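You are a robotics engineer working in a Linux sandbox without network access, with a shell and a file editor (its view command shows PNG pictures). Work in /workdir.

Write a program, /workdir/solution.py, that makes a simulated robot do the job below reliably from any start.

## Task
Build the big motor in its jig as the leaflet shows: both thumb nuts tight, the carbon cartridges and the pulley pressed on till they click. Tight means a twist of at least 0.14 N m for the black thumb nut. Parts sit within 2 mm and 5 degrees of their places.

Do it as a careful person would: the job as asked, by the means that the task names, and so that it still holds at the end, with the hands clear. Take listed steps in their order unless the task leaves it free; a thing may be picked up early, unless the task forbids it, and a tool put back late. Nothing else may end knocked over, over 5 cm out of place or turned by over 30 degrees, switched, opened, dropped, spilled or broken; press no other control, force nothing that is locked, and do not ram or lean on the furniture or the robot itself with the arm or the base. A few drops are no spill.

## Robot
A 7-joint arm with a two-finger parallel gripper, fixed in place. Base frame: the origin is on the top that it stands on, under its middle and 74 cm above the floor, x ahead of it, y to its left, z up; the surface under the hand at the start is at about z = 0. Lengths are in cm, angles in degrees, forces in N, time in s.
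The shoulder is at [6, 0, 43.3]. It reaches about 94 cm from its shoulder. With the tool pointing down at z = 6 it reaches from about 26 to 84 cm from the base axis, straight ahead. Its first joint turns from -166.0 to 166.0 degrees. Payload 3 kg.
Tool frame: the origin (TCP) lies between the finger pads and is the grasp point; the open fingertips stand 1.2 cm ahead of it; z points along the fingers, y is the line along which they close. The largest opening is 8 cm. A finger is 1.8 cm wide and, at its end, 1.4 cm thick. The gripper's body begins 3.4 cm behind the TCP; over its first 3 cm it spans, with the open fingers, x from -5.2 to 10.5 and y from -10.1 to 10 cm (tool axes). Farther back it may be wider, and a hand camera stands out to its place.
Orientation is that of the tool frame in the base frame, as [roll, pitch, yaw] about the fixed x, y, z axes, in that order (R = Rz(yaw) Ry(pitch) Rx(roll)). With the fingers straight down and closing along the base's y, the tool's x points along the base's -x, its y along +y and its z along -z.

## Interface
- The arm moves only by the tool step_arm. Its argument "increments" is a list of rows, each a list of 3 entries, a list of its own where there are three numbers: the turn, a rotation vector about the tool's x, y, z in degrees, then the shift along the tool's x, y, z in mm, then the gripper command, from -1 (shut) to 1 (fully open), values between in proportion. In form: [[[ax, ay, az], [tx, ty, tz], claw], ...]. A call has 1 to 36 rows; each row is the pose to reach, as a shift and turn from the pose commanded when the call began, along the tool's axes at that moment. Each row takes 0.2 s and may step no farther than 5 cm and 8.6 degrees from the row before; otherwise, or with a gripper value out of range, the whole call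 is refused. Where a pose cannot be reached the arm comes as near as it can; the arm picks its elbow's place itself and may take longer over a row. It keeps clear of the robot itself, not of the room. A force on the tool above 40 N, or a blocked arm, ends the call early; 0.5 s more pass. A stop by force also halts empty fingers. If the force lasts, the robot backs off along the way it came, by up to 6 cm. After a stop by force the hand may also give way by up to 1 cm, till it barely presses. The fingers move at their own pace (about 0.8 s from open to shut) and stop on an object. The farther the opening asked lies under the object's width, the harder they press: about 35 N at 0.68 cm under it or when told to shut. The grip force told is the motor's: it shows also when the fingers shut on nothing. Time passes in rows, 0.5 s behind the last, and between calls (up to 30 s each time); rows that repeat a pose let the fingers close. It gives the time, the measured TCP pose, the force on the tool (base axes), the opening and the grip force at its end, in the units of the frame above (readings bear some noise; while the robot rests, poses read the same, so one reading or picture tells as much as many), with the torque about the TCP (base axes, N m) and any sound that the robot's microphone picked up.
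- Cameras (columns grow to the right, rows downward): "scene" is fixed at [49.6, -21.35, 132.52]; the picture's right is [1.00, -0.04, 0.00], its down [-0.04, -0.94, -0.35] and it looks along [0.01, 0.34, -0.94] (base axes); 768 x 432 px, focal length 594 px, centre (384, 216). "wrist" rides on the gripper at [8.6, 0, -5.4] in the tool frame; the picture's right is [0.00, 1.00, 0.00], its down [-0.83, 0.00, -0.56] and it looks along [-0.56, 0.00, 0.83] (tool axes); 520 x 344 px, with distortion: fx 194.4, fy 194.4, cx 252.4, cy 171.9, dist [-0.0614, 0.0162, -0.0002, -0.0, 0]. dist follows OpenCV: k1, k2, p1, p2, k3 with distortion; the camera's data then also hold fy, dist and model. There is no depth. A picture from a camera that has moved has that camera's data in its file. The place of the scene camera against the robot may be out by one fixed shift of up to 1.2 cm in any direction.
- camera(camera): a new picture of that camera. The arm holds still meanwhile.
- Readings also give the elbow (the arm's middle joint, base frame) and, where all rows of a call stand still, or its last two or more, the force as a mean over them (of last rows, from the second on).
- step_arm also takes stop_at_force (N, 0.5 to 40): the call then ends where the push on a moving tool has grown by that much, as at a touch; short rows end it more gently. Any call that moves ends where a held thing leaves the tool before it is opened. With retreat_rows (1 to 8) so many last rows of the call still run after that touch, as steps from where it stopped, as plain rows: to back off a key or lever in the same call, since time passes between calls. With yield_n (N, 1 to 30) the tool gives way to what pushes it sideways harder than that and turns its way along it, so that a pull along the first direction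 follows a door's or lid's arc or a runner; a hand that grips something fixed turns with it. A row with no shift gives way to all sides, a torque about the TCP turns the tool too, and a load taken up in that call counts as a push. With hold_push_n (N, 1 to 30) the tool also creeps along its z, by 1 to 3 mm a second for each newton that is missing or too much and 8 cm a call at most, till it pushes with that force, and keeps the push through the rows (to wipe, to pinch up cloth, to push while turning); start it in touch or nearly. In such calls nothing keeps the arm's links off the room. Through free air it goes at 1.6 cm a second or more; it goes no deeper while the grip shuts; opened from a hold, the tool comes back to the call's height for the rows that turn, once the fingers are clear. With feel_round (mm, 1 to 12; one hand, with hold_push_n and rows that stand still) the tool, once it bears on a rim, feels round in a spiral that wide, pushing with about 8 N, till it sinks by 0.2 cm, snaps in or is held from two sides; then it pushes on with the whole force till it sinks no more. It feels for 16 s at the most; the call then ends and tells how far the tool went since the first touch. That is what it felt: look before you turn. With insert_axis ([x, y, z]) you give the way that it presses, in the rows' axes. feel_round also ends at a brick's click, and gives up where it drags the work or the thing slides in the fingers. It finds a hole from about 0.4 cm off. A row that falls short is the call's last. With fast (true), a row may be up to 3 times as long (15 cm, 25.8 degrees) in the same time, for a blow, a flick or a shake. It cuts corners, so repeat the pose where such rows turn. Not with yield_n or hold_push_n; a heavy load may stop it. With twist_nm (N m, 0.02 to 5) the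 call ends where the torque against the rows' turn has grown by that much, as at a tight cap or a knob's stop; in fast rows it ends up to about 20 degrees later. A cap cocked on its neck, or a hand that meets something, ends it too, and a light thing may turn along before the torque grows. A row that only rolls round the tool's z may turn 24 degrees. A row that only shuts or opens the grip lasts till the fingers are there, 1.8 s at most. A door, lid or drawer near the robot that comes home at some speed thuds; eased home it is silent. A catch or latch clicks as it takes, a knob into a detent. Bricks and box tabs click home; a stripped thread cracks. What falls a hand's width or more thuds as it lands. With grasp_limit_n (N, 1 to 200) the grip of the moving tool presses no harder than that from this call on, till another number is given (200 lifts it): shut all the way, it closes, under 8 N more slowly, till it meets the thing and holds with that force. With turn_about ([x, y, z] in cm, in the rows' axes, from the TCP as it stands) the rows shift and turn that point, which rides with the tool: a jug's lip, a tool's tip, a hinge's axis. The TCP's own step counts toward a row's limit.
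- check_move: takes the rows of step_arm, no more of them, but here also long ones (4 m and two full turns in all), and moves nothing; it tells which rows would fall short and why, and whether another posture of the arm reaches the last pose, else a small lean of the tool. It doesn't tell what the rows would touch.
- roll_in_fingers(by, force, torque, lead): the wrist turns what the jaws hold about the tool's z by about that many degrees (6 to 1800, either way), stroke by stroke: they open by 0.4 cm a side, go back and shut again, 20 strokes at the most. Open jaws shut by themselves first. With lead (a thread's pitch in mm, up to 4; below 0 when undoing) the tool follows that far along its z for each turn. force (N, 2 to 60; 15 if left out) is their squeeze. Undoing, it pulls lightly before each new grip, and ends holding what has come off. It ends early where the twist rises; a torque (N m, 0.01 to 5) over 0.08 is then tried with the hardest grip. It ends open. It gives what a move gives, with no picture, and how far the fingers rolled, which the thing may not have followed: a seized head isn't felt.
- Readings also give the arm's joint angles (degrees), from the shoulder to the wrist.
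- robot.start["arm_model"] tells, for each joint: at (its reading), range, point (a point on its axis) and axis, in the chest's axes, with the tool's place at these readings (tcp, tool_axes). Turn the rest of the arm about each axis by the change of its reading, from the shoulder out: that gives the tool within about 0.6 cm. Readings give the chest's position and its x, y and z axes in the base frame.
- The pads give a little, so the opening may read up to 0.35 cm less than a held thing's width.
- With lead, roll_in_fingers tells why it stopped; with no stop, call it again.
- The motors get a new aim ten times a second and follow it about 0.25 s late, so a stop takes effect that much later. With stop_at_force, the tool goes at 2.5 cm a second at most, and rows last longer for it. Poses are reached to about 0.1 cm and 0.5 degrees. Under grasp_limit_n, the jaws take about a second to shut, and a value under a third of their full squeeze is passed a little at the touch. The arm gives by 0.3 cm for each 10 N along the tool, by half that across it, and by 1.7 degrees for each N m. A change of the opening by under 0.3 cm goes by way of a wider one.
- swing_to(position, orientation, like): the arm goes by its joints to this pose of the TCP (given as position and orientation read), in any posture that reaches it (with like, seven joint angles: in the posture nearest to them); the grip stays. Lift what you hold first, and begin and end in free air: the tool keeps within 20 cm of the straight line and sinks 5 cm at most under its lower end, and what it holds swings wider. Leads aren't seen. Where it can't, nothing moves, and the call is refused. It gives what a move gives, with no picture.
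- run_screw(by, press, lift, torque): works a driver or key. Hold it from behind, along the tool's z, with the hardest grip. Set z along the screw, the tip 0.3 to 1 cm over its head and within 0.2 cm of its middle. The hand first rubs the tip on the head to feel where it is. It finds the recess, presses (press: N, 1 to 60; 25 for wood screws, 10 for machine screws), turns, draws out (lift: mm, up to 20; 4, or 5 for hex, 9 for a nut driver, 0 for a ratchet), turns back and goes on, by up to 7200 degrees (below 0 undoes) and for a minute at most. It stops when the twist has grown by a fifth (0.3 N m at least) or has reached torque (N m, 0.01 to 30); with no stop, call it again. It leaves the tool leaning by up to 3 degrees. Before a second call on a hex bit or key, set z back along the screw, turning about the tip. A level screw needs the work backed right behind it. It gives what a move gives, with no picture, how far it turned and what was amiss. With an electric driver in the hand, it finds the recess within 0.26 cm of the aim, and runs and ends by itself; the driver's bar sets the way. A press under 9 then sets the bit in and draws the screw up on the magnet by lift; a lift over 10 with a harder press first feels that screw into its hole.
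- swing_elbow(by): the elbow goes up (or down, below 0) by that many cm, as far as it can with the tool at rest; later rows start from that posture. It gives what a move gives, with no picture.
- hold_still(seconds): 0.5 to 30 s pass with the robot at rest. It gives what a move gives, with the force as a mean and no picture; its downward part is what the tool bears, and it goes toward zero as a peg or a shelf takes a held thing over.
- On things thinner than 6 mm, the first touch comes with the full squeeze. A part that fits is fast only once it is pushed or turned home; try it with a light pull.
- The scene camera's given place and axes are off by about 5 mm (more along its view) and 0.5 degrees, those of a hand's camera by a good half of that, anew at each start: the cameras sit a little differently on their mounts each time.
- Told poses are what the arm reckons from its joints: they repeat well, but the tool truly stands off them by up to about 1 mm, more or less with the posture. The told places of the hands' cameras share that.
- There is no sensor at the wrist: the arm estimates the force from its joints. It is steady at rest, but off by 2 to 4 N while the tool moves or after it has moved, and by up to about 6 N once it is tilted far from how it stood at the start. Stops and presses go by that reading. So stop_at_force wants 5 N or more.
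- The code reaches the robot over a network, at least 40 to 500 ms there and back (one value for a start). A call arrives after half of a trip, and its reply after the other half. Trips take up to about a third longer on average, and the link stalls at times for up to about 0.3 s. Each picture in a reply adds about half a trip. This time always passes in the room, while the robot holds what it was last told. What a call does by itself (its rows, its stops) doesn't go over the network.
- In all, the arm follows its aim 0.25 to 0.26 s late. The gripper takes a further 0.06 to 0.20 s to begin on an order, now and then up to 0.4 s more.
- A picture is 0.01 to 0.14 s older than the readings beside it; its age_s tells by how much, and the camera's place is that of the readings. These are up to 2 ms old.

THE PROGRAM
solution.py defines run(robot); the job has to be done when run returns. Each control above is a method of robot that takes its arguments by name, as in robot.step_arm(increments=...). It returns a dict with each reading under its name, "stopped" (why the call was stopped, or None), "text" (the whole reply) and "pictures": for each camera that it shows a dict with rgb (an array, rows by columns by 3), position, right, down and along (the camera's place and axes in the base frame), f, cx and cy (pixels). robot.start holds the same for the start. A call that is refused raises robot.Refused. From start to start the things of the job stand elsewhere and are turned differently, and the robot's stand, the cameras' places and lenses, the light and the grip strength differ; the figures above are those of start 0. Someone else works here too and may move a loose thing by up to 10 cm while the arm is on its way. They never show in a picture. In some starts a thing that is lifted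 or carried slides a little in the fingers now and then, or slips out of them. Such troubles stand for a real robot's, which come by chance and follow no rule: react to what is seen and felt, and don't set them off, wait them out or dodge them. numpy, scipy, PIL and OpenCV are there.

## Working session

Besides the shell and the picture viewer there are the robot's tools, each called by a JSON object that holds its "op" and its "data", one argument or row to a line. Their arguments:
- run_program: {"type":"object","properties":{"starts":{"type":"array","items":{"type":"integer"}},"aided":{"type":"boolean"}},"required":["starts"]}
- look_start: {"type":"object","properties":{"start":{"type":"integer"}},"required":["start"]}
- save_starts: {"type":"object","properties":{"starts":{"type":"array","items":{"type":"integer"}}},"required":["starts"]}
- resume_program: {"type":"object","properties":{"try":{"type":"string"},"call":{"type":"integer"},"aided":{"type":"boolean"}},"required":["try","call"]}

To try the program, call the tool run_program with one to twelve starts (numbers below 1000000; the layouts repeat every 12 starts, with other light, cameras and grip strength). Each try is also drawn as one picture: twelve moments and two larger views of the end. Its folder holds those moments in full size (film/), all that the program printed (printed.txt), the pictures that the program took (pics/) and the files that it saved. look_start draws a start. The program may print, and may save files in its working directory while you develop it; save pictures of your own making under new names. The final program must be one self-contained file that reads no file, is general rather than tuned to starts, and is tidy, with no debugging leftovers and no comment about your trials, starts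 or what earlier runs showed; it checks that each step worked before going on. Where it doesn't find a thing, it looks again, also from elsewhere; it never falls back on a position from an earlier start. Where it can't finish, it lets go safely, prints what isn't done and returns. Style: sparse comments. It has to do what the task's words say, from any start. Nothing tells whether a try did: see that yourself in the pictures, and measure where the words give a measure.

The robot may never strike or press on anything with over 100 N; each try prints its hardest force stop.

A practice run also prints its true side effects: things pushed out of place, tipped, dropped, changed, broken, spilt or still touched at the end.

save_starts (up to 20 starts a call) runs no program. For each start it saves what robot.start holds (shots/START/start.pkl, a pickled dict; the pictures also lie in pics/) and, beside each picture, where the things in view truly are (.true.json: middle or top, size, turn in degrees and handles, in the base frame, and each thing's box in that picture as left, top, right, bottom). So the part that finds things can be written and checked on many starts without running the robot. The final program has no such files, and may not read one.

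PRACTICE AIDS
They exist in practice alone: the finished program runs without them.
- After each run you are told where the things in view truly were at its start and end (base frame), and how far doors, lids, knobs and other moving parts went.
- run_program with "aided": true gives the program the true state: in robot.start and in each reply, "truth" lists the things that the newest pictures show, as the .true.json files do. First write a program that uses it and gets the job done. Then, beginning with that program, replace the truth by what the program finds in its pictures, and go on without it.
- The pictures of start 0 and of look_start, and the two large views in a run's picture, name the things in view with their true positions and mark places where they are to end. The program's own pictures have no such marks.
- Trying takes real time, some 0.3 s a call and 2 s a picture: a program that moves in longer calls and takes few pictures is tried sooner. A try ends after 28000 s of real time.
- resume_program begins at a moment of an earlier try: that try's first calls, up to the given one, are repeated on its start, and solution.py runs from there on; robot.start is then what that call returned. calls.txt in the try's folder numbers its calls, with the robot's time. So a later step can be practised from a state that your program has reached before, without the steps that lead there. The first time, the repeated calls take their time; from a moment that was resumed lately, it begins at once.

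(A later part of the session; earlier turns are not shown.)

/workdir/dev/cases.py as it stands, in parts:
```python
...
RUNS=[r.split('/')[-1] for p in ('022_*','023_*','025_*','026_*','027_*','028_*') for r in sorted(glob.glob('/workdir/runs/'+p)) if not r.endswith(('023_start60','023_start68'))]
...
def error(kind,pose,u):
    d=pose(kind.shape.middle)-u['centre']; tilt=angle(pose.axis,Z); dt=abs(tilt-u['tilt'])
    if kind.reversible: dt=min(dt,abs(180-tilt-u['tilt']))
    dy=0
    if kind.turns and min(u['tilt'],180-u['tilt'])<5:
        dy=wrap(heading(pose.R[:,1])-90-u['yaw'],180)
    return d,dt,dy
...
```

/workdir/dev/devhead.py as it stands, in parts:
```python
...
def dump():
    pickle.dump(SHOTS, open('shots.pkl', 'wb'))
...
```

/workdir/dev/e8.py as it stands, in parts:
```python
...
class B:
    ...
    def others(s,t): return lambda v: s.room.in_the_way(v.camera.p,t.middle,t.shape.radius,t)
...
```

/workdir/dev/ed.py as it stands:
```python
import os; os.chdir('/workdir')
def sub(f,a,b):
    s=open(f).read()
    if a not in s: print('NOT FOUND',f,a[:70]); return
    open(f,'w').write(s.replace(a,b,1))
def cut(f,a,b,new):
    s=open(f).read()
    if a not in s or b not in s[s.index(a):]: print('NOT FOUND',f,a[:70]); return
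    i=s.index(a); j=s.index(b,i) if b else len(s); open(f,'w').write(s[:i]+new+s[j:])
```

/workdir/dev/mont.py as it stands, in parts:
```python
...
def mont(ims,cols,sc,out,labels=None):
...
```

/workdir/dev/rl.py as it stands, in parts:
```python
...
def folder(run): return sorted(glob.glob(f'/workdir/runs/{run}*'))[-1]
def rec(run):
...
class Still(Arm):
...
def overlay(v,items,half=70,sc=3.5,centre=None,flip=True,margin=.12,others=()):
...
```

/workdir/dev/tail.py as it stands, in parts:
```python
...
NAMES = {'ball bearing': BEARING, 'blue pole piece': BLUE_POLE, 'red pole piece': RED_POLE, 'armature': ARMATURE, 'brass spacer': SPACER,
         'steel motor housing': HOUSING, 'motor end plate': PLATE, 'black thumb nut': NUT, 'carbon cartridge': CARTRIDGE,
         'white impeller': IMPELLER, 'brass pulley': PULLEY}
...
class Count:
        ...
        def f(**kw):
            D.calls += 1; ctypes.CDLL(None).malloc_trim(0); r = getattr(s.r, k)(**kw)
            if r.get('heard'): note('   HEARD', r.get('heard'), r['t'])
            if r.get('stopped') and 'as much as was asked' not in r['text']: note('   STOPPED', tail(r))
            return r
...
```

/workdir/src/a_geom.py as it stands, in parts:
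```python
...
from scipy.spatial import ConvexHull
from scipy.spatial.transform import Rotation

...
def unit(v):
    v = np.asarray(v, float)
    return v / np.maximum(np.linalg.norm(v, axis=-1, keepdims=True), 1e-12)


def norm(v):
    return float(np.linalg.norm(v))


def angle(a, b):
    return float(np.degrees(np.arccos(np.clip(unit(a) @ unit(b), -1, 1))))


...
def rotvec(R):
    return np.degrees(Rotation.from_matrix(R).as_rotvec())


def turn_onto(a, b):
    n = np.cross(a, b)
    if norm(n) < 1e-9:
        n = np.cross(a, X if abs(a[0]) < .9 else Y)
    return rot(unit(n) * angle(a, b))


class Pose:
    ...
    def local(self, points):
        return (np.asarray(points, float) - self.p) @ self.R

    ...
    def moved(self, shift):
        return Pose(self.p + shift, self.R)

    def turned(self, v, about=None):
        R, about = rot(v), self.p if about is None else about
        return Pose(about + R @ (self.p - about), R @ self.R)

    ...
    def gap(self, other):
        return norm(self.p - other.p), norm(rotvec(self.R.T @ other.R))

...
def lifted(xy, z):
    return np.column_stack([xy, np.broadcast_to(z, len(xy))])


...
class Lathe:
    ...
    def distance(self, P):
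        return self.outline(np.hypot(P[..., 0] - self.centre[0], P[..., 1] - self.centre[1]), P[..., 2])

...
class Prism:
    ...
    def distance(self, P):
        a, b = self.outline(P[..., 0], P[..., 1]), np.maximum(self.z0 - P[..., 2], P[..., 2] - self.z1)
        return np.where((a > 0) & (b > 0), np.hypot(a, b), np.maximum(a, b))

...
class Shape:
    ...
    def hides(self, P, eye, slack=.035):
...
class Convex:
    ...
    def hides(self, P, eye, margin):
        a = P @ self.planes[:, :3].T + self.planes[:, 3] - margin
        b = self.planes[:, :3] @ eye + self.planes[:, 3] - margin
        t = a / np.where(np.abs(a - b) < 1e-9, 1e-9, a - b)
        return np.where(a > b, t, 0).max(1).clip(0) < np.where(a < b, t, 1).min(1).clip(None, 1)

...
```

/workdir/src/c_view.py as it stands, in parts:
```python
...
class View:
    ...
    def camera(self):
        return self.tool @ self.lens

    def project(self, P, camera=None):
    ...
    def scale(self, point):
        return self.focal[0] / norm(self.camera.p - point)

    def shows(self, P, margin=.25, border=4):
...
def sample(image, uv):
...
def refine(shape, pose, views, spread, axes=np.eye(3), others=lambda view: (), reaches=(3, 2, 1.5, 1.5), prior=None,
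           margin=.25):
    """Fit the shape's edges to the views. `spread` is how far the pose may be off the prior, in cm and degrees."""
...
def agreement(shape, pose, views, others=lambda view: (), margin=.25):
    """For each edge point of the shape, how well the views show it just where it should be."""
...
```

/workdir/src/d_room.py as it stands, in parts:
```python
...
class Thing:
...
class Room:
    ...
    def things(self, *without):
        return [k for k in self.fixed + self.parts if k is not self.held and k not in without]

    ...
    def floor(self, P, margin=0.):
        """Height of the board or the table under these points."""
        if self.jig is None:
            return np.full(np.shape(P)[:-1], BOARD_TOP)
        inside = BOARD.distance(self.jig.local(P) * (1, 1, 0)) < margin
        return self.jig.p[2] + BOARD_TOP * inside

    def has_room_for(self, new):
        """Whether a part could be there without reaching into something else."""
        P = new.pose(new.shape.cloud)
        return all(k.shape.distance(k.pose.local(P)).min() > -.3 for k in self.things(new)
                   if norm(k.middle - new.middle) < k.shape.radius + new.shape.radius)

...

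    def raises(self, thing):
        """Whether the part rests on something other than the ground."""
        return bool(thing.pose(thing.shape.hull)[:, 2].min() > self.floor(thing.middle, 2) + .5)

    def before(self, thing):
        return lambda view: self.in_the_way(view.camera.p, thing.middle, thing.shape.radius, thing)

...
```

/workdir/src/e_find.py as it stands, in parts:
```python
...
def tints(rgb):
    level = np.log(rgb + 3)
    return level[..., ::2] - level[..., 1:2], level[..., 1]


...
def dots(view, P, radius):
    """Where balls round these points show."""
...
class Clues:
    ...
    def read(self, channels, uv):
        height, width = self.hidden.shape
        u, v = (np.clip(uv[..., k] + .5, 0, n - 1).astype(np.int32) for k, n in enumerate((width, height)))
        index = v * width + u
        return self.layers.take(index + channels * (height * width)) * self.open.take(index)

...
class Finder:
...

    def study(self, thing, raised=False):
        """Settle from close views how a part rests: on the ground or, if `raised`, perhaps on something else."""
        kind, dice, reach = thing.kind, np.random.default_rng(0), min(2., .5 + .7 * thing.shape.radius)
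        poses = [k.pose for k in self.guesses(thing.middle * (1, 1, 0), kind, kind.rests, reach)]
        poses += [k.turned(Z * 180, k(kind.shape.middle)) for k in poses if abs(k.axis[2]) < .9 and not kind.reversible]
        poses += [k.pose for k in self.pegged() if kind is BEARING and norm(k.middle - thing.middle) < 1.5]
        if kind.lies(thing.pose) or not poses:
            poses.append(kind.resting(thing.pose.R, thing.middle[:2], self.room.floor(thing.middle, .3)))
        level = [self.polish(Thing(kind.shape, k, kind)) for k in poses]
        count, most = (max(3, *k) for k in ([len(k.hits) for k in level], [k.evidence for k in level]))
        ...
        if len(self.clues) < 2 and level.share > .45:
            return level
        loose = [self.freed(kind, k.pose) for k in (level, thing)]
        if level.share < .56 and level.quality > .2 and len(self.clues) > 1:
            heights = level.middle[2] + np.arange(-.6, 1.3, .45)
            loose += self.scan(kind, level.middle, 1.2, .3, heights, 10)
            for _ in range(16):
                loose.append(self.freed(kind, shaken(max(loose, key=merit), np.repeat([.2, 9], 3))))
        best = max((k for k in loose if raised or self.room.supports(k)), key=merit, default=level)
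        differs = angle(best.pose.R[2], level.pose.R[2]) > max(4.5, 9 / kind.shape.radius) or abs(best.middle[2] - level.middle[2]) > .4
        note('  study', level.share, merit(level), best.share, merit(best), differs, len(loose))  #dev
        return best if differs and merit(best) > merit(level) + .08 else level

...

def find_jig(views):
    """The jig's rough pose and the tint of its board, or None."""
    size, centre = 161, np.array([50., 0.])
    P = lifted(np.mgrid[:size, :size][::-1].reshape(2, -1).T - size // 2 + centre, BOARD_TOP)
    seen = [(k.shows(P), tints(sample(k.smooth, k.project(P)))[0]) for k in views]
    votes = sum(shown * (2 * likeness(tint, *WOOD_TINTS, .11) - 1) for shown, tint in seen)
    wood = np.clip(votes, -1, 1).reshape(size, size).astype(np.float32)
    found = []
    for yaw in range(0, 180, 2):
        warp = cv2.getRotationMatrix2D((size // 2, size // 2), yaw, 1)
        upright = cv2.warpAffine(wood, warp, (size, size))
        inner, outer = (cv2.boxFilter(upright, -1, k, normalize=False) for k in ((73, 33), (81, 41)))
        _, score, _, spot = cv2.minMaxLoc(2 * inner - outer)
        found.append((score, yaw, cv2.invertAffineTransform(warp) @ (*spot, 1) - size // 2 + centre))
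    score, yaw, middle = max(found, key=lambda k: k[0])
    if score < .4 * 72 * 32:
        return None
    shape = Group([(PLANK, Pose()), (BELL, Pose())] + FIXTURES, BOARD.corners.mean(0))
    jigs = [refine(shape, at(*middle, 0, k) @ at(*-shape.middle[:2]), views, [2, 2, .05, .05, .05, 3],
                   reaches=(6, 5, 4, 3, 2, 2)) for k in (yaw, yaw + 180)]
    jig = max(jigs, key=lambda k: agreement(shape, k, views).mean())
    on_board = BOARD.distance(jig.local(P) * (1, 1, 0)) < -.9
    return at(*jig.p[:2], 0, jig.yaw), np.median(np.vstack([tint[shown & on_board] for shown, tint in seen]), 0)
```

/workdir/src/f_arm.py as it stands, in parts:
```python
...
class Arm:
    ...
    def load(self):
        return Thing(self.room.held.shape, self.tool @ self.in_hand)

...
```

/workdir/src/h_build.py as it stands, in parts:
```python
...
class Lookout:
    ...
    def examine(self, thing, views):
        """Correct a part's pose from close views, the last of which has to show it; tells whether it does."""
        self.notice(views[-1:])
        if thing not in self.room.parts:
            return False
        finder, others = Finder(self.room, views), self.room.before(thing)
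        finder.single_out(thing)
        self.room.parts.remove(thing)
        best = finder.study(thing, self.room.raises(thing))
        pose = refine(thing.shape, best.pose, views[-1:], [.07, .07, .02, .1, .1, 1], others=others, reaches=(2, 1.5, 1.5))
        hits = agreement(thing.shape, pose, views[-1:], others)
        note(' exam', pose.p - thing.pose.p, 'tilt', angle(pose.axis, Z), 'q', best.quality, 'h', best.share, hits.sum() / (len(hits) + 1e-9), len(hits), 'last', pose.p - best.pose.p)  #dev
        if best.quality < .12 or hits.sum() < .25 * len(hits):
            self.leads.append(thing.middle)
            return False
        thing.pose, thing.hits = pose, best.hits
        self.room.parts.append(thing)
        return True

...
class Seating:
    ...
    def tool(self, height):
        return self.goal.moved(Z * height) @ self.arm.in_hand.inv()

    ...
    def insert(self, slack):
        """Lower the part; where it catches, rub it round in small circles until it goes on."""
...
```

```bash
cd /workdir && PYTHONPATH=dev python3 - <<'E'
from ed import *
E_,H,D_='src/e_find.py','src/h_build.py','src/d_room.py'
cut(D_,"    def has_room_for","    def raises",'''    def gap(self, new):
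        """How far a part would keep off the other things; below zero it reaches into one."""
        P = new.pose(new.shape.cloud)
        return min((k.shape.distance(k.pose.local(P)).min() for k in self.things(new)
                    if norm(k.middle - new.middle) < k.shape.radius + new.shape.radius + 1), default=1.)

    def has_room_for(self, new):
        return self.gap(new) > -.3

    def supports(self, thing):
        """Whether the part touches the ground or some other thing."""
        P = thing.pose(thing.shape.hull)
        sunk, above = ((P[:, 2] - self.floor(P, margin)).min() for margin in (-.3, .3))
        return sunk > -.3 and (above < .25 or self.gap(thing) < .3)

''')
sub(E_,"def study(self, thing, raised=False):","def study(self, thing):")
sub(E_,"""Settle from close views how a part rests: on the ground or, if `raised`, perhaps on something else.""","""Settle from close views how a part rests: level on the ground, or else leaning or lying on something.""")
sub(E_,"if raised or self.room.supports(k))","if self.room.supports(k))")
sub(H,"finder.study(thing, self.room.raises(thing))","finder.study(thing)")
E
cat >> dev/cases.py <<'E'
def helds(run):
    V=rec(run); out=[]; n=0
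    for line in open(folder(run)+'/log.txt').read().split('\n'):
        if line.startswith(' grip'): n=0
        if not line.startswith(' inhand'): continue
        v=V[int(line.split('#')[-1])]; a=Still(v); t=a.room.held; m=a.load().middle
        us=[u for u in v.raw['truth'] if NAMES.get(u['name']) is t.kind and norm(u['centre']-m)<3]
        if us: out.append((v,n,min(us,key=lambda u:norm(u['centre']-m))))
        n+=1
    return out
E
cat > /tmp/a.py <<'E'
import sys; sys.path.insert(0,'/workdir/dev')
from cases import *
N=0
for run in RUNS:
    for v,n,u in helds(run):
        a=Still(v); t=a.room.held; N+=1
        d,dt,dy=error(t.kind,a.load().pose,u); f=[p for s,p in v.fits if s is t.shape][0]; d2,dt2,dy2=error(t.kind,f,u)
        if norm(d)>.25 or norm(d2)>.2 or max(dt,dt2)>3.5 or abs(dy2)>3.5: print(run[-2:],v.n,n,t.kind.name[:10],'prior',(d@v.tool.R).round(2),round(dt),round(dy),'fit',(d2@v.tool.R).round(2),round(dt2),round(dy2),'lean',round(angle(v.tool.axis,-Z)),'tilt',u['tilt'])
print(N)
E
python3 /tmp/a.py
```

```text
50 37 1 armature prior [ 0.18  0.1  -0.03] 0 0 fit [ 0.16  0.12 -0.05] 0 0 lean 0 tilt 0
50 70 1 thumb nut prior [ 0.2   0.02 -0.01] 0 0 fit [ 0.23  0.04 -0.01] 0 0 lean 1 tilt 0
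50 84 1 carbon car prior [-0.12 -0.03  0.1 ] 1 0 fit [ 0.5  -0.03  0.27] 19 0 lean 0 tilt 1
50 85 2 carbon car prior [0.87 0.01 0.22] 37 0 fit [0.87 0.01 0.22] 37 0 lean 20 tilt 37
55 24 0 blue pole  prior [0.02 0.05 0.02] 0 -3 fit [-0.28 -0.03  0.4 ] 5 -2 lean 0 tilt 0
55 25 1 blue pole  prior [-0.21 -0.01  0.4 ] 5 0 fit [-0.18 -0.02  0.4 ] 5 0 lean 5 tilt 5
55 26 2 blue pole  prior [-0.14 -0.    0.34] 5 0 fit [-0.14  0.01  0.34] 5 0 lean 5 tilt 5
55 27 3 blue pole  prior [-0.15 -0.    0.38] 5 0 fit [-0.14 -0.    0.38] 5 0 lean 4 tilt 5
55 28 4 blue pole  prior [-0.21 -0.02  0.4 ] 5 0 fit [-0.21 -0.01  0.4 ] 4 0 lean 4 tilt 5
55 29 5 blue pole  prior [-0.15 -0.02  0.37] 4 -2 fit [-0.15  0.01  0.37] 4 -2 lean 4 tilt 4
55 42 9 red pole p prior [ 0.14 -0.   -0.17] 5 0 fit [ 0.12  0.05 -0.18] 5 0 lean 1 tilt 5
55 46 1 red pole p prior [ 0.01  0.03 -0.33] 0 -5 fit [ 0.    0.08 -0.34] 1 -6 lean 0 tilt 0
55 63 2 red pole p prior [0.05 0.24 0.21] 6 0 fit [-0.2   0.26  0.12] 1 0 lean 2 tilt 8
55 64 3 red pole p prior [-0.16  0.17  0.16] 0 3 fit [-0.16  0.18  0.15] 0 2 lean 8 tilt 1
55 65 4 red pole p prior [-0.14  0.23  0.11] 1 3 fit [-0.12  0.25  0.11] 0 2 lean 7 tilt 0
55 71 2 armature prior [0.35 0.04 0.1 ] 7 0 fit [0.02 0.05 0.09] 1 0 lean 6 tilt 7
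55 83 2 armature prior [ 0.39 -0.03 -0.01] 5 0 fit [-0.23 -0.05  0.19] 4 0 lean 0 tilt 5
55 85 4 armature prior [ 0.16 -0.03  0.22] 2 0 fit [-0.   -0.05  0.14] 0 0 lean 9 tilt 2
55 87 6 armature prior [ 0.31 -0.09  0.2 ] 3 0 fit [ 0.18 -0.08  0.16] 4 0 lean 11 tilt 4
55 88 7 armature prior [ 0.24 -0.04  0.12] 4 0 fit [ 0.09 -0.    0.05] 3 0 lean 11 tilt 4
55 89 8 armature prior [0.41 0.01 0.16] 6 0 fit [-0.21  0.01  0.22] 4 0 lean 12 tilt 7
55 90 9 armature prior [-0.18 -0.02  0.18] 4 0 fit [-0.1  -0.05  0.16] 3 0 lean 12 tilt 7
55 102 4 armature prior [ 0.24 -0.04  0.3 ] 8 0 fit [-0.05 -0.04  0.2 ] 5 0 lean 39 tilt 8
55 103 5 armature prior [-0.06 -0.01  0.15] 5 0 fit [-0.07  0.01  0.13] 4 0 lean 41 tilt 5
55 104 6 armature prior [ 0.22 -0.03  0.49] 14 0 fit [ 0.01 -0.02  0.08] 4 0 lean 42 tilt 14
55 105 7 armature prior [0.11 0.01 0.3 ] 10 0 fit [-0.01 -0.02 -0.01] 1 0 lean 52 tilt 10
55 106 8 armature prior [ 0.02 -0.04  0.2 ] 5 0 fit [ 0.04 -0.03  0.21] 4 0 lean 61 tilt 5
55 107 9 armature prior [ 0.07 -0.09  0.2 ] 6 0 fit [-0.06 -0.09  0.07] 3 0 lean 61 tilt 6
55 114 4 armature prior [ 0.44 -0.05  0.  ] 6 0 fit [ 0.03 -0.06 -0.07] 4 0 lean 3 tilt 6
55 116 6 armature prior [ 0.24 -0.1   0.  ] 2 0 fit [ 0.13 -0.1  -0.03] 0 0 lean 12 tilt 2
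55 124 2 armature prior [0.35 0.02 0.13] 3 0 fit [0.08 0.03 0.05] 1 0 lean 1 tilt 4
61 20 2 ball beari prior [-0.02  0.02 -0.13] 8 0 fit [-0.09  0.04 -0.16] 7 0 lean 1 tilt 8
63 46 1 brass spac prior [-0.26  0.01  0.07] 0 0 fit [-0.31  0.03  0.06] 0 0 lean 0 tilt 0
63 50 0 motor hous prior [-0.06 -0.02  0.12] 0 0 fit [-0.14 -0.02  0.17] 0 0 lean 0 tilt 0
64 21 1 ball beari prior [-0.01 -0.02 -0.25] 1 0 fit [ 0.16 -0.02 -0.17] 1 0 lean 1 tilt 1
64 22 2 ball beari prior [ 0.09 -0.02 -0.08] 6 0 fit [ 0.08 -0.02 -0.1 ] 5 0 lean 1 tilt 6
64 33 0 red pole p prior [-0.01  0.02 -0.75] 0 0 fit [ 0.08  0.01 -0.72] 1 2 lean 0 tilt 0
64 34 1 red pole p prior [ 0.03  0.06 -0.79] 2 2 fit [ 0.07  0.03 -0.79] 1 1 lean 1 tilt 2
64 35 2 red pole p prior [ 0.13  0.12 -0.72] 0 1 fit [ 0.14  0.1  -0.72] 0 1 lean 1 tilt 0
64 36 3 red pole p prior [ 0.1   0.02 -0.69] 0 1 fit [ 0.11  0.03 -0.69] 1 1 lean 1 tilt 0
64 37 4 red pole p prior [ 0.14  0.01 -0.5 ] 2 1 fit [ 0.17  0.02 -0.5 ] 2 2 lean 1 tilt 2
64 38 5 red pole p prior [ 0.04 -0.02 -0.51] 0 2 fit [ 0.08 -0.01 -0.5 ] 1 2 lean 0 tilt 1
64 39 6 red pole p prior [ 0.17  0.15 -0.5 ] 3 1 fit [ 0.2   0.04 -0.5 ] 2 1 lean 0 tilt 3
64 40 7 red pole p prior [ 0.14  0.02 -0.49] 2 1 fit [ 0.19  0.01 -0.48] 1 -1 lean 1 tilt 2
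64 41 8 red pole p prior [ 0.12  0.13 -0.39] 1 -1 fit [ 0.27  0.11 -0.35] 1 -1 lean 3 tilt 2
64 42 9 red pole p prior [ 0.25 -0.12 -0.46] 1 -1 fit [ 0.27 -0.05 -0.46] 0 -1 lean 2 tilt 1
64 62 0 motor hous prior [ 0.04  0.04 -0.28] 1 0 fit [ 0.04  0.02 -0.16] 0 0 lean 6 tilt 1
64 75 0 ball beari prior [0.06 0.03 0.51] 24 0 fit [ 0.01 -0.03  0.51] 23 0 lean 0 tilt 24
64 76 1 ball beari prior [-0.12 -0.06  0.57] 20 0 fit [-0.22 -0.06  0.53] 20 0 lean 1 tilt 20
64 77 2 ball beari prior [-0.18 -0.06  0.51] 20 0 fit [-0.26 -0.01  0.48] 20 0 lean 1 tilt 20
64 78 3 ball beari prior [-0.26  0.06  0.52] 20 0 fit [-0.24  0.07  0.53] 20 0 lean 1 tilt 20
64 79 4 ball beari prior [-0.27  0.04  0.53] 21 0 fit [-0.27  0.04  0.53] 21 0 lean 1 tilt 21
64 80 5 ball beari prior [-0.22  0.04  0.53] 21 0 fit [-0.2   0.06  0.53] 21 0 lean 1 tilt 21
64 81 6 ball beari prior [-0.2   0.05  0.55] 20 0 fit [-0.22  0.02  0.55] 20 0 lean 1 tilt 20
64 82 7 ball beari prior [-0.25  0.02  0.53] 21 0 fit [-0.24  0.04  0.53] 21 0 lean 1 tilt 21
64 83 8 ball beari prior [-0.21  0.03  0.52] 21 0 fit [-0.23  0.01  0.52] 21 0 lean 1 tilt 21
64 129 1 impeller prior [-0.18  0.01  0.1 ] 0 0 fit [-0.19  0.    0.1 ] 1 0 lean 1 tilt 0
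65 20 2 ball beari prior [-0.06  0.05  0.02] 5 0 fit [-0.08  0.04  0.03] 3 0 lean 1 tilt 5
65 42 0 brass spac prior [-0.16  0.11 -0.04] 5 0 fit [-0.18  0.1  -0.03] 5 0 lean 1 tilt 5
65 43 1 brass spac prior [-0.31  0.07  0.04] 1 0 fit [-0.32  0.07  0.04] 1 0 lean 0 tilt 1
65 49 2 motor hous prior [-0.14  0.13  0.19] 0 0 fit [-0.14  0.12  0.18] 0 0 lean 0 tilt 0
65 53 0 end plate prior [ 0.01  0.13 -0.35] 5 0 fit [ 0.04  0.14 -0.28] 3 0 lean 0 tilt 5
65 54 1 end plate prior [ 0.08  0.14 -0.24] 2 0 fit [ 0.04  0.06 -0.11] 1 1 lean 2 tilt 2
65 59 0 ball beari prior [-0.18  0.11  0.03] 0 0 fit [-0.25  0.09 -0.  ] 0 0 lean 0 tilt 0
65 70 0 thumb nut prior [-0.1   0.14  0.1 ] 0 0 fit [-0.17  0.13  0.05] 1 0 lean 1 tilt 0
65 84 1 carbon car prior [-0.2   0.03 -0.04] 0 0 fit [-0.21  0.03 -0.06] 1 0 lean 1 tilt 0
65 85 2 carbon car prior [-0.21  0.08 -0.06] 2 0 fit [-0.2   0.08 -0.07] 2 0 lean 1 tilt 2
65 93 0 pulley prior [-0.18  0.03 -0.02] 0 0 fit [-0.22  0.04 -0.05] 0 0 lean 0 tilt 0
65 94 1 pulley prior [-0.25  0.09  0.  ] 1 0 fit [-0.27  0.11 -0.02] 1 0 lean 0 tilt 1
66 25 0 blue pole  prior [-0.33 -0.01  0.25] 0 0 fit [-0.1  -0.03  0.32] 0 0 lean 24 tilt 90
69 51 0 brass spac prior [-0.14  0.06  0.07] 0 0 fit [-0.22  0.02  0.06] 0 0 lean 0 tilt 0
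69 52 1 brass spac prior [-0.23  0.1   0.07] 0 0 fit [-0.29  0.1   0.06] 0 0 lean 0 tilt 0
71 20 2 ball beari prior [-0.06 -0.05 -0.08] 4 0 fit [-0.04 -0.06 -0.09] 3 0 lean 0 tilt 4
71 25 0 blue pole  prior [ 0.06 -0.02 -0.55] 0 -4 fit [ 0.09  0.04 -0.55] 0 -10 lean 0 tilt 0
71 26 1 blue pole  prior [ 0.07 -0.03 -0.53] 1 -10 fit [ 0.08 -0.03 -0.53] 0 -10 lean 1 tilt 1
71 27 2 blue pole  prior [ 0.08  0.03 -0.48] 1 -11 fit [ 0.09  0.04 -0.48] 1 -11 lean 0 tilt 1
71 28 3 blue pole  prior [-0.12  0.01 -0.4 ] 1 -12 fit [-0.14 -0.01 -0.4 ] 1 -12 lean 2 tilt 0
71 29 4 blue pole  prior [-0.05  0.01 -0.44] 1 -12 fit [-0.04  0.02 -0.44] 1 -12 lean 1 tilt 1
71 30 5 blue pole  prior [ 0.12 -0.06 -0.41] 1 -11 fit [ 0.12 -0.07 -0.41] 0 -11 lean 1 tilt 1
71 31 6 blue pole  prior [ 0.02 -0.04 -0.33] 0 -11 fit [-0.   -0.04 -0.33] 0 -11 lean 1 tilt 1
71 32 7 blue pole  prior [-0.06 -0.11 -0.36] 1 -12 fit [-0.1  -0.08 -0.37] 1 -12 lean 1 tilt 1
71 33 8 blue pole  prior [-0.04 -0.04 -0.38] 1 -12 fit [-0.01 -0.03 -0.37] 1 -12 lean 1 tilt 1
71 34 9 blue pole  prior [ 0.01 -0.03 -0.34] 1 -12 fit [ 0.01 -0.03 -0.34] 1 -12 lean 1 tilt 1
71 35 10 blue pole  prior [ 0.    0.   -0.29] 0 -12 fit [-0.02  0.   -0.3 ] 0 -12 lean 1 tilt 0
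71 70 1 motor hous prior [-0.12 -0.05  0.12] 0 0 fit [-0.14 -0.05  0.14] 0 0 lean 6 tilt 1
71 115 1 impeller prior [-0.13 -0.03  0.05] 1 0 fit [-0.19 -0.06  0.07] 0 0 lean 19 tilt 1
399
```

```bash
cd /workdir && cat > /tmp/a.py <<'E'
import sys; sys.path.insert(0,'/workdir/dev')
from cases import *
ims=[];labs=[]
for run,idx in (('023_start64',(33,34,75,62)),('023_start71',(25,26)),('022_start55',(24,25)),('022_start50',(84,)),('023_start65',(53,42,93))):
    for v,n,u in helds(run):
        if v.n not in idx: continue
        a=Still(v); t=a.room.held; f=[p for s,p in v.fits if s is t.shape][0]
        h=max(30,v.scale(a.load().middle)*t.shape.radius*1.25)
        ims+= [overlay(v,[(t.shape,f)],h,160/h,centre=np.array(u['centre']))]; labs+=[f'{run[-2:]} {v.n}']
mont([cv2.resize(k,(320,320)) for k in ims],4,1,'/workdir/pics/v.png',labs)
E
python3 /tmp/a.py | grep -v exam
```

```text
(no output)
```

View /workdir/pics/v.png

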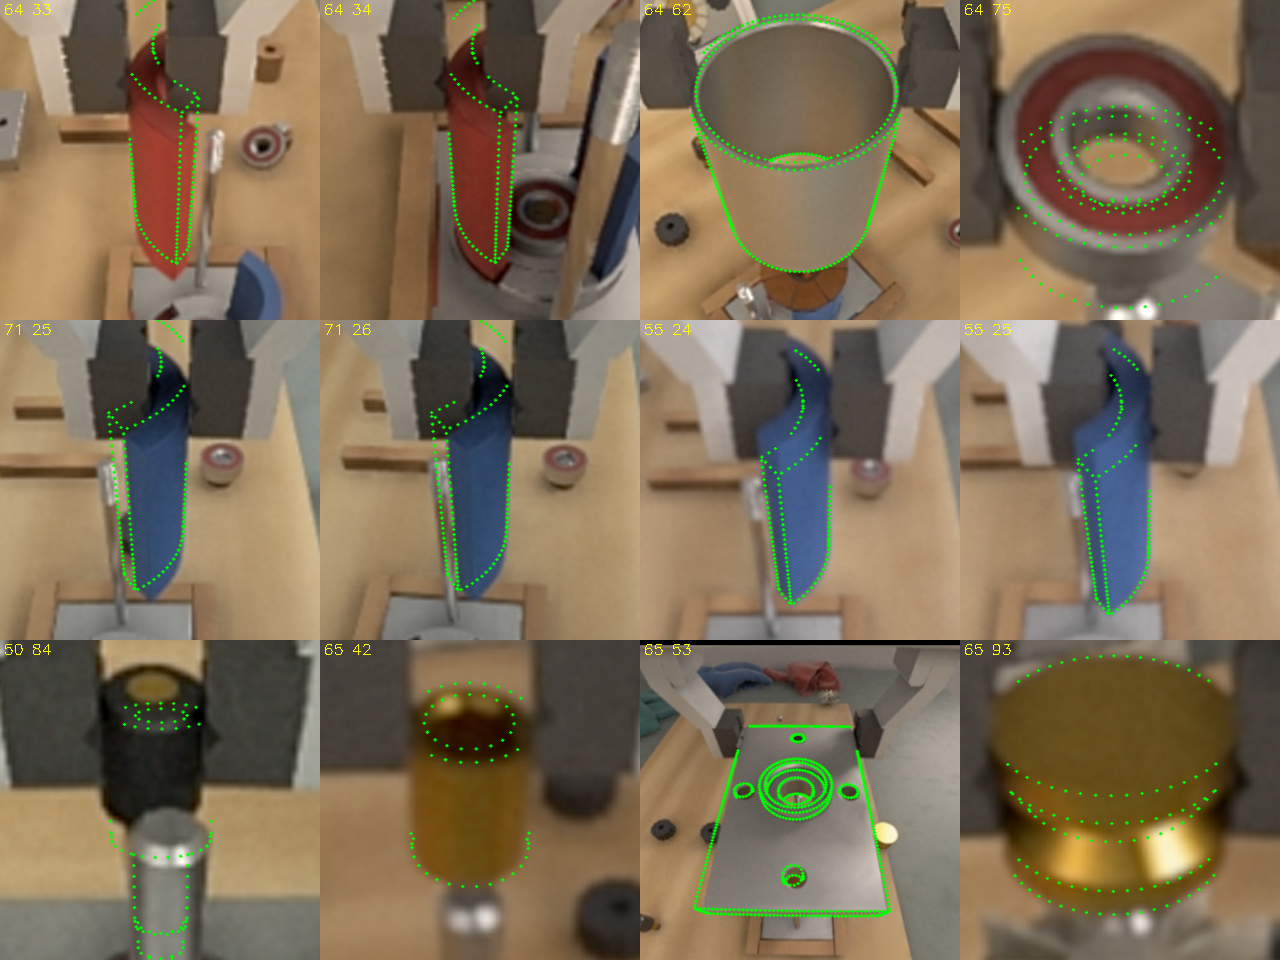

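```bash
cd /workdir && PYTHONPATH=dev python3 - <<'E'
from ed import *
E_,H='src/e_find.py','src/h_build.py'
sub(E_,"def find_jig(views):",'''class Colouring:
    """Tells a part from its background by the colours that one view shows on it and round it."""

    def __init__(self, view, thing, others):
        self.view, self.shape, self.others, radius = view, thing.shape, others, thing.shape.radius
        P, areas = self.faces(thing.pose)
        plane = turn_onto(Z, view.camera.p - thing.middle)
        around = thing.middle + lifted(np.mgrid[-1:1:32j, -1:1:32j].reshape(2, -1).T * (radius + 1.2), 0) @ plane.T
        around = around[view.shows(around, .1)]
        near, on = (sample(dots(view, thing.pose(self.shape.points), k).astype(np.float32), view.project(around))
                    for k in (1.5, .3))
        self.area = areas.sum() + .5
        self.samples = [(self.colours(P), areas / self.area), (self.colours(around), (near - on) / (np.sum(near - on) + 1))]

    def colours(self, P):
        tint, level = tints(sample(self.view.smooth, self.view.project(P)) + 10)
        return np.column_stack([tint / .06, level / .25])

    def faces(self, pose):
        """The surface points that the view shows, and how large each looks."""
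        eye, shape = self.view.camera.p, self.shape
        P, ray = pose(shape.points), pose.local(eye) - shape.points
        areas = shape.areas * np.sum(shape.normals * unit(ray), 1) * (norm(pose.local(eye) - shape.middle) ** 2 / (ray ** 2).sum(1))
        keep = (areas > 0) & self.view.shows(P, .05)
        keep[keep] = ~shape.hides(shape.points[keep] + .05 * shape.normals[keep], pose.local(eye))
        for other in self.others:
            keep[keep] = ~other.shape.hides(other.pose.local(P[keep]), other.pose.local(eye), .02)
        return P[keep], areas[keep]

    def match(self, pose):
        """From -1 to 1, how well the part in this pose covers its own colours and no others."""
        P, areas = self.faces(pose)
        own, other = (np.exp(-.5 * cdist(self.colours(P), k, "sqeuclidean")) @ w for k, w in self.samples)
        return areas @ ((own - other) / (own + other + 1e-3)) / self.area


def find_jig(views):''')
sub('src/a_geom.py',"from scipy.spatial.transform","from scipy.spatial.distance import cdist\nfrom scipy.spatial.transform")
E
cat > dev/hbench.py <<'E'
"""collect in-hand candidates with their scores"""
import sys,time; sys.path.insert(0,'/workdir/dev')
from cases import *
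part,n=int(sys.argv[1]),int(sys.argv[2]); out=[]; rng=np.random.default_rng(part)
for run in RUNS[part::n]:
    for v,k,u in helds(run):
        if k>1: continue
        a=Still(v); t=a.room.held; tool=a.tool; nominal=a.load()
        across,closing,_=tool.R.T; down=unit(closing*closing[2]-Z)
        d,dt,dy=error(t.kind,nominal.pose,u); real=norm(d)>.36 or dt>4
        for slide,swing in [(0,0)]+([] if real or k else [(rng.uniform(.3,.8),rng.normal()*3)]):
            load=Thing(t.shape,nominal.pose.turned(swing*closing,tool(Z*.5)).moved(-slide*down)); others=a.room.before(nominal)(v)
            t0=time.process_time(); C=Colouring(v,load,others); cands=[]
            def fit(pose,spread,prior=None):
                pose=refine(load.shape,pose,[v],spread,tool.R,lambda _:others,(3,2,1.5,1.5),prior,.12)
                hits=agreement(load.shape,pose,[v],lambda _:others,.12)
                cands.append(dict(h=hits.sum(),n=len(hits),c=C.match(pose),move=(pose(t.shape.middle)-load.middle)@tool.R,turn=rotvec(pose.R@load.pose.R.T)@tool.R,err=error(t.kind,pose,u),base=prior is not None,
                   rel=(pose(t.shape.middle)-nominal.middle)@tool.R))
            for nd in (Z*0,.13*across,-.13*across,.1*closing,-.1*closing): fit(load.pose.moved(nd),[.1,.07,.05,.8,1.5,2.5],load.pose)
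            for s in (0,.25,.5,.75,1.):
                for w in (0,6,-6,14,-14,24,-24)[:7 if s<.6 else 3]: fit(load.pose.turned(w*closing,tool(Z*.5)).moved(s*down),[.1,.05,.15,.6,3,1.5])
            out.append(dict(run=run[-2:],i=v.n,k=k,kind=t.kind.name,slide=slide,swing=swing,real=real,cands=cands,R=tool.R,cpu=time.process_time()-t0,prior=error(t.kind,load.pose,u),radius=t.shape.radius))
pickle.dump(out,open(f'/tmp/hbench{part}.pkl','wb'))
E
export OMP_NUM_THREADS=1 OPENBLAS_NUM_THREADS=1; time (python3 dev/hbench.py 0 2 & python3 dev/hbench.py 1 2; wait)
```

```text
real	2m14.855s
user	4m3.389s
sys	0m1.089s
```

```bash
cd /workdir && cat > /tmp/h.py <<'E'
import pickle,numpy as np,sys
R=sorted(pickle.load(open('/tmp/hbench0.pkl','rb'))+pickle.load(open('/tmp/hbench1.pkl','rb')),key=lambda k:(k['run'],k['i']))
print(len(R),np.mean([k['cpu'] for k in R]))
def pick(r,wc,pd,pt,toll):
    def m(c): return c['h']/(c['n']+10)+wc*c['c']-pd*np.linalg.norm(c['move'])-pt*np.linalg.norm(c['turn'])-toll*(not c['base'])
    return max(r['cands'],key=m)
def bad(r,c):
    d,dt,dy=c['err']; d=d@r['R']
    return abs(d[2])>.26 or abs(d[0])>.36 or dt>5 or abs(dy)>4.5
if len(sys.argv)==1:
  for wc in (0,.3,.6,1,1.5,2.5):
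    for pd,pt,toll in ((.2,0,.12),(.05,.003,.04),(.05,.006,.02),(.1,.006,.03),(0,.006,.05),(0,.01,.03)):
        print(wc,pd,pt,toll,[ (sum(bad(r,pick(r,wc,pd,pt,toll)) for r in S),len(S)) for S in ([r for r in R if not r['slide'] and not r['real']],[r for r in R if r['real']],[r for r in R if r['slide']])])
else:
  a=[float(k) for k in sys.argv[1:]]
  for r in R:
    c=pick(r,*a)
    if bad(r,c):
        g=[k for k in r['cands'] if not bad(r,k)]; f=lambda c:'h %.2f/%d c %.2f'%(c['h']/(c['n']+10),c['n'],c['c'])
        print(r['run'],r['i'],r['k'],r['kind'][:9],'real' if r['real'] else '%.2f %.0f'%(r['slide'],r['swing']),(c['err'][0]@r['R']).round(2),round(c['err'][1]),round(c['err'][2]),f(c),'| good:',f(pick(dict(r,cands=g),*a)) if g else None)
E
python3 /tmp/h.py
```

```text
345 0.6956314174028986
0 0.2 0 0.12 [(np.int64(1), 221), (np.int64(8), 10), (np.int64(33), 114)]
0 0.05 0.003 0.04 [(np.int64(1), 221), (np.int64(6), 10), (np.int64(11), 114)]
0 0.05 0.006 0.02 [(np.int64(2), 221), (np.int64(5), 10), (np.int64(9), 114)]
0 0.1 0.006 0.03 [(np.int64(1), 221), (np.int64(6), 10), (np.int64(10), 114)]
0 0 0.006 0.05 [(np.int64(1), 221), (np.int64(5), 10), (np.int64(10), 114)]
0 0 0.01 0.03 [(np.int64(2), 221), (np.int64(5), 10), (np.int64(9), 114)]
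0.3 0.2 0 0.12 [(np.int64(1), 221), (np.int64(8), 10), (np.int64(26), 114)]
0.3 0.05 0.003 0.04 [(np.int64(1), 221), (np.int64(5), 10), (np.int64(10), 114)]
0.3 0.05 0.006 0.02 [(np.int64(1), 221), (np.int64(5), 10), (np.int64(8), 114)]
0.3 0.1 0.006 0.03 [(np.int64(1), 221), (np.int64(5), 10), (np.int64(9), 114)]
0.3 0 0.006 0.05 [(np.int64(1), 221), (np.int64(5), 10), (np.int64(9), 114)]
0.3 0 0.01 0.03 [(np.int64(2), 221), (np.int64(5), 10), (np.int64(8), 114)]
0.6 0.2 0 0.12 [(np.int64(1), 221), (np.int64(6), 10), (np.int64(25), 114)]
0.6 0.05 0.003 0.04 [(np.int64(1), 221), (np.int64(5), 10), (np.int64(10), 114)]
0.6 0.05 0.006 0.02 [(np.int64(1), 221), (np.int64(5), 10), (np.int64(7), 114)]
0.6 0.1 0.006 0.03 [(np.int64(1), 221), (np.int64(5), 10), (np.int64(9), 114)]
0.6 0 0.006 0.05 [(np.int64(1), 221), (np.int64(5), 10), (np.int64(9), 114)]
0.6 0 0.01 0.03 [(np.int64(1), 221), (np.int64(5), 10), (np.int64(7), 114)]
1 0.2 0 0.12 [(np.int64(1), 221), (np.int64(6), 10), (np.int64(23), 114)]
1 0.05 0.003 0.04 [(np.int64(2), 221), (np.int64(5), 10), (np.int64(11), 114)]
1 0.05 0.006 0.02 [(np.int64(2), 221), (np.int64(5), 10), (np.int64(9), 114)]
1 0.1 0.006 0.03 [(np.int64(2), 221), (np.int64(5), 10), (np.int64(11), 114)]
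1 0 0.006 0.05 [(np.int64(1), 221), (np.int64(5), 10), (np.int64(9), 114)]
1 0 0.01 0.03 [(np.int64(1), 221), (np.int64(5), 10), (np.int64(7), 114)]
1.5 0.2 0 0.12 [(np.int64(2), 221), (np.int64(5), 10), (np.int64(25), 114)]
1.5 0.05 0.003 0.04 [(np.int64(2), 221), (np.int64(5), 10), (np.int64(12), 114)]
1.5 0.05 0.006 0.02 [(np.int64(2), 221), (np.int64(5), 10), (np.int64(8), 114)]
1.5 0.1 0.006 0.03 [(np.int64(2), 221), (np.int64(5), 10), (np.int64(10), 114)]
1.5 0 0.006 0.05 [(np.int64(2), 221), (np.int64(5), 10), (np.int64(9), 114)]
1.5 0 0.01 0.03 [(np.int64(2), 221), (np.int64(5), 10), (np.int64(8), 114)]
2.5 0.2 0 0.12 [(np.int64(4), 221), (np.int64(6), 10), (np.int64(32), 114)]
2.5 0.05 0.003 0.04 [(np.int64(6), 221), (np.int64(5), 10), (np.int64(17), 114)]
2.5 0.05 0.006 0.02 [(np.int64(5), 221), (np.int64(5), 10), (np.int64(13), 114)]
2.5 0.1 0.006 0.03 [(np.int64(4), 221), (np.int64(5), 10), (np.int64(12), 114)]
2.5 0 0.006 0.05 [(np.int64(5), 221), (np.int64(5), 10), (np.int64(12), 114)]
2.5 0 0.01 0.03 [(np.int64(5), 221), (np.int64(5), 10), (np.int64(11), 114)]
```

```bash
cd /workdir && python3 /tmp/h.py .7 .02 .008 .03; python3 - <<'E'
import pickle,numpy as np
R=sorted(pickle.load(open('/tmp/hbench0.pkl','rb'))+pickle.load(open('/tmp/hbench1.pkl','rb')),key=lambda k:(k['run'],k['i']))
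def m(c): return c['h']/(c['n']+10)+.7*c['c']-.02*np.linalg.norm(c['move'])-.008*np.linalg.norm(c['turn'])-.03*(not c['base'])
for r in R:
    if not r['slide']:
        c=max(r['cands'],key=m); b=max([k for k in r['cands'] if k['base']],key=m)
        if not c['base']: print(r['run'],r['i'],r['k'],r['kind'][:9],r['real'],'gain %.2f'%(m(c)-m(b)),c['move'].round(2),c['turn'].round(0),'err',(c['err'][0]@r['R']).round(2),round(c['err'][1]),round(c['err'][2]),'base err',(b['err'][0]@r['R']).round(2),round(b['err'][1]))
E
```

```text
345 0.6956314174028986
50 83 0 carbon ca 0.31 4 [-0.08  0.12 -0.28] 3 0 h 0.34/73 c 0.66 | good: h 0.26/71 c 0.63
55 24 0 blue pole 0.37 -4 [-0.05 -0.03 -0.34] 5 -1 h 0.57/129 c 0.78 | good: h 0.45/128 c 0.80
55 25 1 blue pole real [-0.18 -0.02  0.4 ] 5 0 h 0.56/124 c 0.87 | good: None
55 33 0 red pole  0.46 1 [ 0.29  0.12 -0.38] 2 1 h 0.67/104 c 0.85 | good: h 0.73/101 c 0.81
55 46 1 red pole  0.00 0 [ 0.05 -0.06 -0.32] 0 -1 h 0.56/124 c 0.77 | good: None
61 24 0 blue pole 0.64 -1 [ 0.21 -0.02 -0.27] 0 -1 h 0.67/199 c 0.84 | good: h 0.64/188 c 0.88
61 33 0 red pole  0.56 1 [ 0.39  0.   -0.41] 0 0 h 0.67/145 c 0.85 | good: h 0.70/149 c 0.82
63 42 0 brass spa 0.56 -5 [-0.41  0.    0.25] 1 0 h 0.51/48 c 0.65 | good: h 0.48/51 c 0.65
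63 94 0 impeller 0.34 -3 [ 0.03 -0.06 -0.35] 2 0 h 0.53/199 c 0.60 | good: h 0.47/197 c 0.59
64 75 0 ball bear real [ 0.01 -0.03  0.51] 23 0 h 0.37/171 c 0.15 | good: None
64 76 1 ball bear real [-0.22 -0.06  0.53] 20 0 h 0.31/137 c 0.15 | good: None
66 25 0 blue pole real [-0.46 -0.04  0.21] 0 0 h 0.34/107 c 0.81 | good: h 0.21/108 c 0.74
71 26 1 blue pole real [ 0.12 -0.03  0.02] 0 -10 h 0.67/126 c 0.69 | good: None
71 114 0 impeller 0.53 2 [-0.02 -0.01 -0.3 ] 1 0 h 0.55/193 c 0.78 | good: h 0.47/198 c 0.60
61 75 0 thumb nut False gain 0.05 [ 0.03  0.01 -0.11] [ 0. -1.  0.] err [-0.04 -0.04 -0.15] 1 0 base err [-0.11 -0.03 -0.09] 1
61 76 1 thumb nut False gain 0.00 [ 0.05 -0.   -0.05] [ 0. -0.  0.] err [-0.11  0.01 -0.15] 1 0 base err [-0.15  0.01 -0.12] 1
61 81 0 thumb nut False gain 0.11 [ 0.02 -0.04 -0.13] [-0. -1. -0.] err [-0.08  0.05 -0.08] 1 0 base err [-0.16  0.05  0.01] 0
63 69 0 thumb nut False gain 0.00 [ 0.02  0.06 -0.05] [ 0. -1.  0.] err [-0.06  0.02 -0.08] 0 0 base err [-0.1   0.03 -0.06] 1
64 33 0 red pole  True gain 0.25 [ 0.05 -0.03  0.78] [-0.  1. -1.] err [ 0.03 -0.01  0.04] 1 1 base err [ 0.08  0.01 -0.72] 1
64 34 1 red pole  True gain 0.20 [ 0.04 -0.03  0.61] [0. 1. 1.] err [ 0.07  0.03 -0.19] 1 1 base err [ 0.07  0.03 -0.79] 1
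64 62 0 motor hou False gain 0.13 [-0.13 -0.03  0.34] [ 0. -1.  0.] err [-0.09  0.01  0.06] 0 0 base err [ 0.04  0.02 -0.16] 0
64 63 1 motor hou False gain 0.02 [-0.14 -0.01  0.23] [ 0. -0.  0.] err [-0.07  0.03  0.08] 0 0 base err [-0.04  0.03  0.04] 0
64 91 0 thumb nut False gain 0.04 [ 0.02  0.03 -0.11] [ 0. -1.  0.] err [-0.01  0.03 -0.05] 1 0 base err [-0.08  0.03  0.01] 1
64 110 0 thumb nut False gain 0.01 [ 0.04  0.   -0.07] [ 0. -1.  0.] err [ 0.01  0.06 -0.03] 1 0 base err [-0.04  0.06  0.  ] 1
64 111 1 thumb nut False gain 0.02 [ 0.05 -0.   -0.04] [ 0. -0.  0.] err [ 0.04  0.06 -0.04] 0 0 base err [ 0.01  0.06 -0.02] 1
65 42 0 brass spa True gain 0.03 [-0.16  0.02  0.15] [-0. -6. -0.] err [-0.32  0.13  0.12] 1 0 base err [-0.18  0.1  -0.03] 5
65 53 0 end plate True gain 0.13 [-0.   -0.04  0.27] [ 0. -4.  0.] err [ 0.01  0.09 -0.09] 0 0 base err [ 0.04  0.14 -0.28] 3
65 64 0 thumb nut False gain 0.01 [ 0.    0.01 -0.08] [-0. -1. -0.] err [-0.01  0.07 -0.13] 0 0 base err [-0.06  0.07 -0.09] 0
65 70 0 thumb nut False gain 0.05 [ 0.   -0.   -0.11] [ 0. -2.  0.] err [-0.1   0.13 -0.01] 2 0 base err [-0.17  0.13  0.05] 1
69 52 1 brass spa False gain 0.05 [-0.01 -0.   -0.03] [-0.  1. -0.] err [-0.25  0.1   0.04] 1 0 base err [-0.29  0.1   0.06] 0
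71 25 0 blue pole True gain 0.11 [-0.08  0.04  0.54] [-0.  1. -2.] err [-0.02  0.02 -0.01] 1 -3 base err [ 0.09  0.04 -0.55] 0
71 26 1 blue pole True gain 0.15 [ 0.05 -0.    0.55] [ 0.  0. -0.] err [ 0.12 -0.03  0.02] 0 -10 base err [ 0.08 -0.03 -0.53] 0
```

```bash
cd /workdir && cat > /tmp/h.py <<'E'
import pickle,numpy as np,sys,itertools
R=sorted(pickle.load(open('/tmp/hbench0.pkl','rb'))+pickle.load(open('/tmp/hbench1.pkl','rb')),key=lambda k:(k['run'],k['i']))
R=[r for r in R if (r['run'],r['i']) not in (('55',25),('55',46),('64',75),('64',76),('71',26),('66',25))]
for r in R:
    cl=r['R'][:,1]; dn=cl*cl[2]-[0,0,1]; dn=dn/np.linalg.norm(dn)@r['R']
    for c in r['cands']:
        c['s']=c['move']@dn; c['o']=np.linalg.norm(c['move']-max(c['s'],0)*dn); d=c['err'][0]@r['R']; c['d']=d
        c['bad']=abs(d[2])>.26 or abs(d[0])>.36 or c['err'][1]>5 or abs(c['err'][2])>4.5
def pick(r,wc,po,ps,pt):
    return max(r['cands'],key=lambda c:c['h']/(c['n']+10)+wc*c['c']-po*c['o']**2-ps*min(max(c['s'],0),.3)-pt*np.linalg.norm(c['turn']))
if len(sys.argv)==1:
  out=[]
  for a in itertools.product((.4,.7,1.1),(.5,1,2,4),(0,.1,.25),(.005,.01,.02)):
        P=[pick(r,*a) for r in R]; out.append((sum(c['bad'] for c in P),round(np.mean([np.linalg.norm(c['d']) for c in P]),4),a,[int(sum(c['bad'] for r,c in zip(R,P) if f(r))) for f in (lambda r:not r['slide'] and not r['real'],lambda r:r['real'],lambda r:r['slide'])]))
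  for k in sorted(out)[:14]: print(*k)
else:
  a=[float(k) for k in sys.argv[1:]]
  for r in R:
    c=pick(r,*a)
    if c['bad']:
        g=[k for k in r['cands'] if not k['bad']]; f=lambda c:'h %.2f/%d c %.2f o %.2f s %.2f'%(c['h']/(c['n']+10),c['n'],c['c'],c['o'],c['s'])
        print(r['run'],r['i'],r['k'],r['kind'][:9],'real' if r['real'] else '%.2f %.0f'%(r['slide'],r['swing']),c['d'].round(2),round(c['err'][1]),round(c['err'][2]),f(c),'| good:',f(pick(dict(r,cands=g),*a)) if g else None)
E
python3 /tmp/h.py
```

```text
6 0.1158 (0.7, 4, 0.1, 0.005) [0, 0, 6]
6 0.1167 (1.1, 4, 0.1, 0.01) [0, 0, 6]
6 0.1168 (0.7, 4, 0.1, 0.01) [0, 0, 6]
6 0.1171 (1.1, 2, 0.1, 0.01) [0, 0, 6]
6 0.1173 (1.1, 2, 0.1, 0.02) [0, 0, 6]
7 0.1166 (0.7, 4, 0.25, 0.005) [0, 0, 7]
7 0.1168 (1.1, 4, 0.1, 0.005) [0, 0, 7]
7 0.1169 (0.4, 4, 0.1, 0.005) [0, 0, 7]
7 0.1169 (0.7, 4, 0, 0.005) [1, 0, 6]
7 0.117 (1.1, 4, 0, 0.02) [0, 0, 7]
7 0.1175 (1.1, 4, 0, 0.01) [1, 0, 6]
7 0.1175 (1.1, 4, 0.1, 0.02) [0, 0, 7]
7 0.1177 (0.4, 4, 0.1, 0.01) [0, 0, 7]
7 0.1177 (0.7, 4, 0, 0.01) [1, 0, 6]
```

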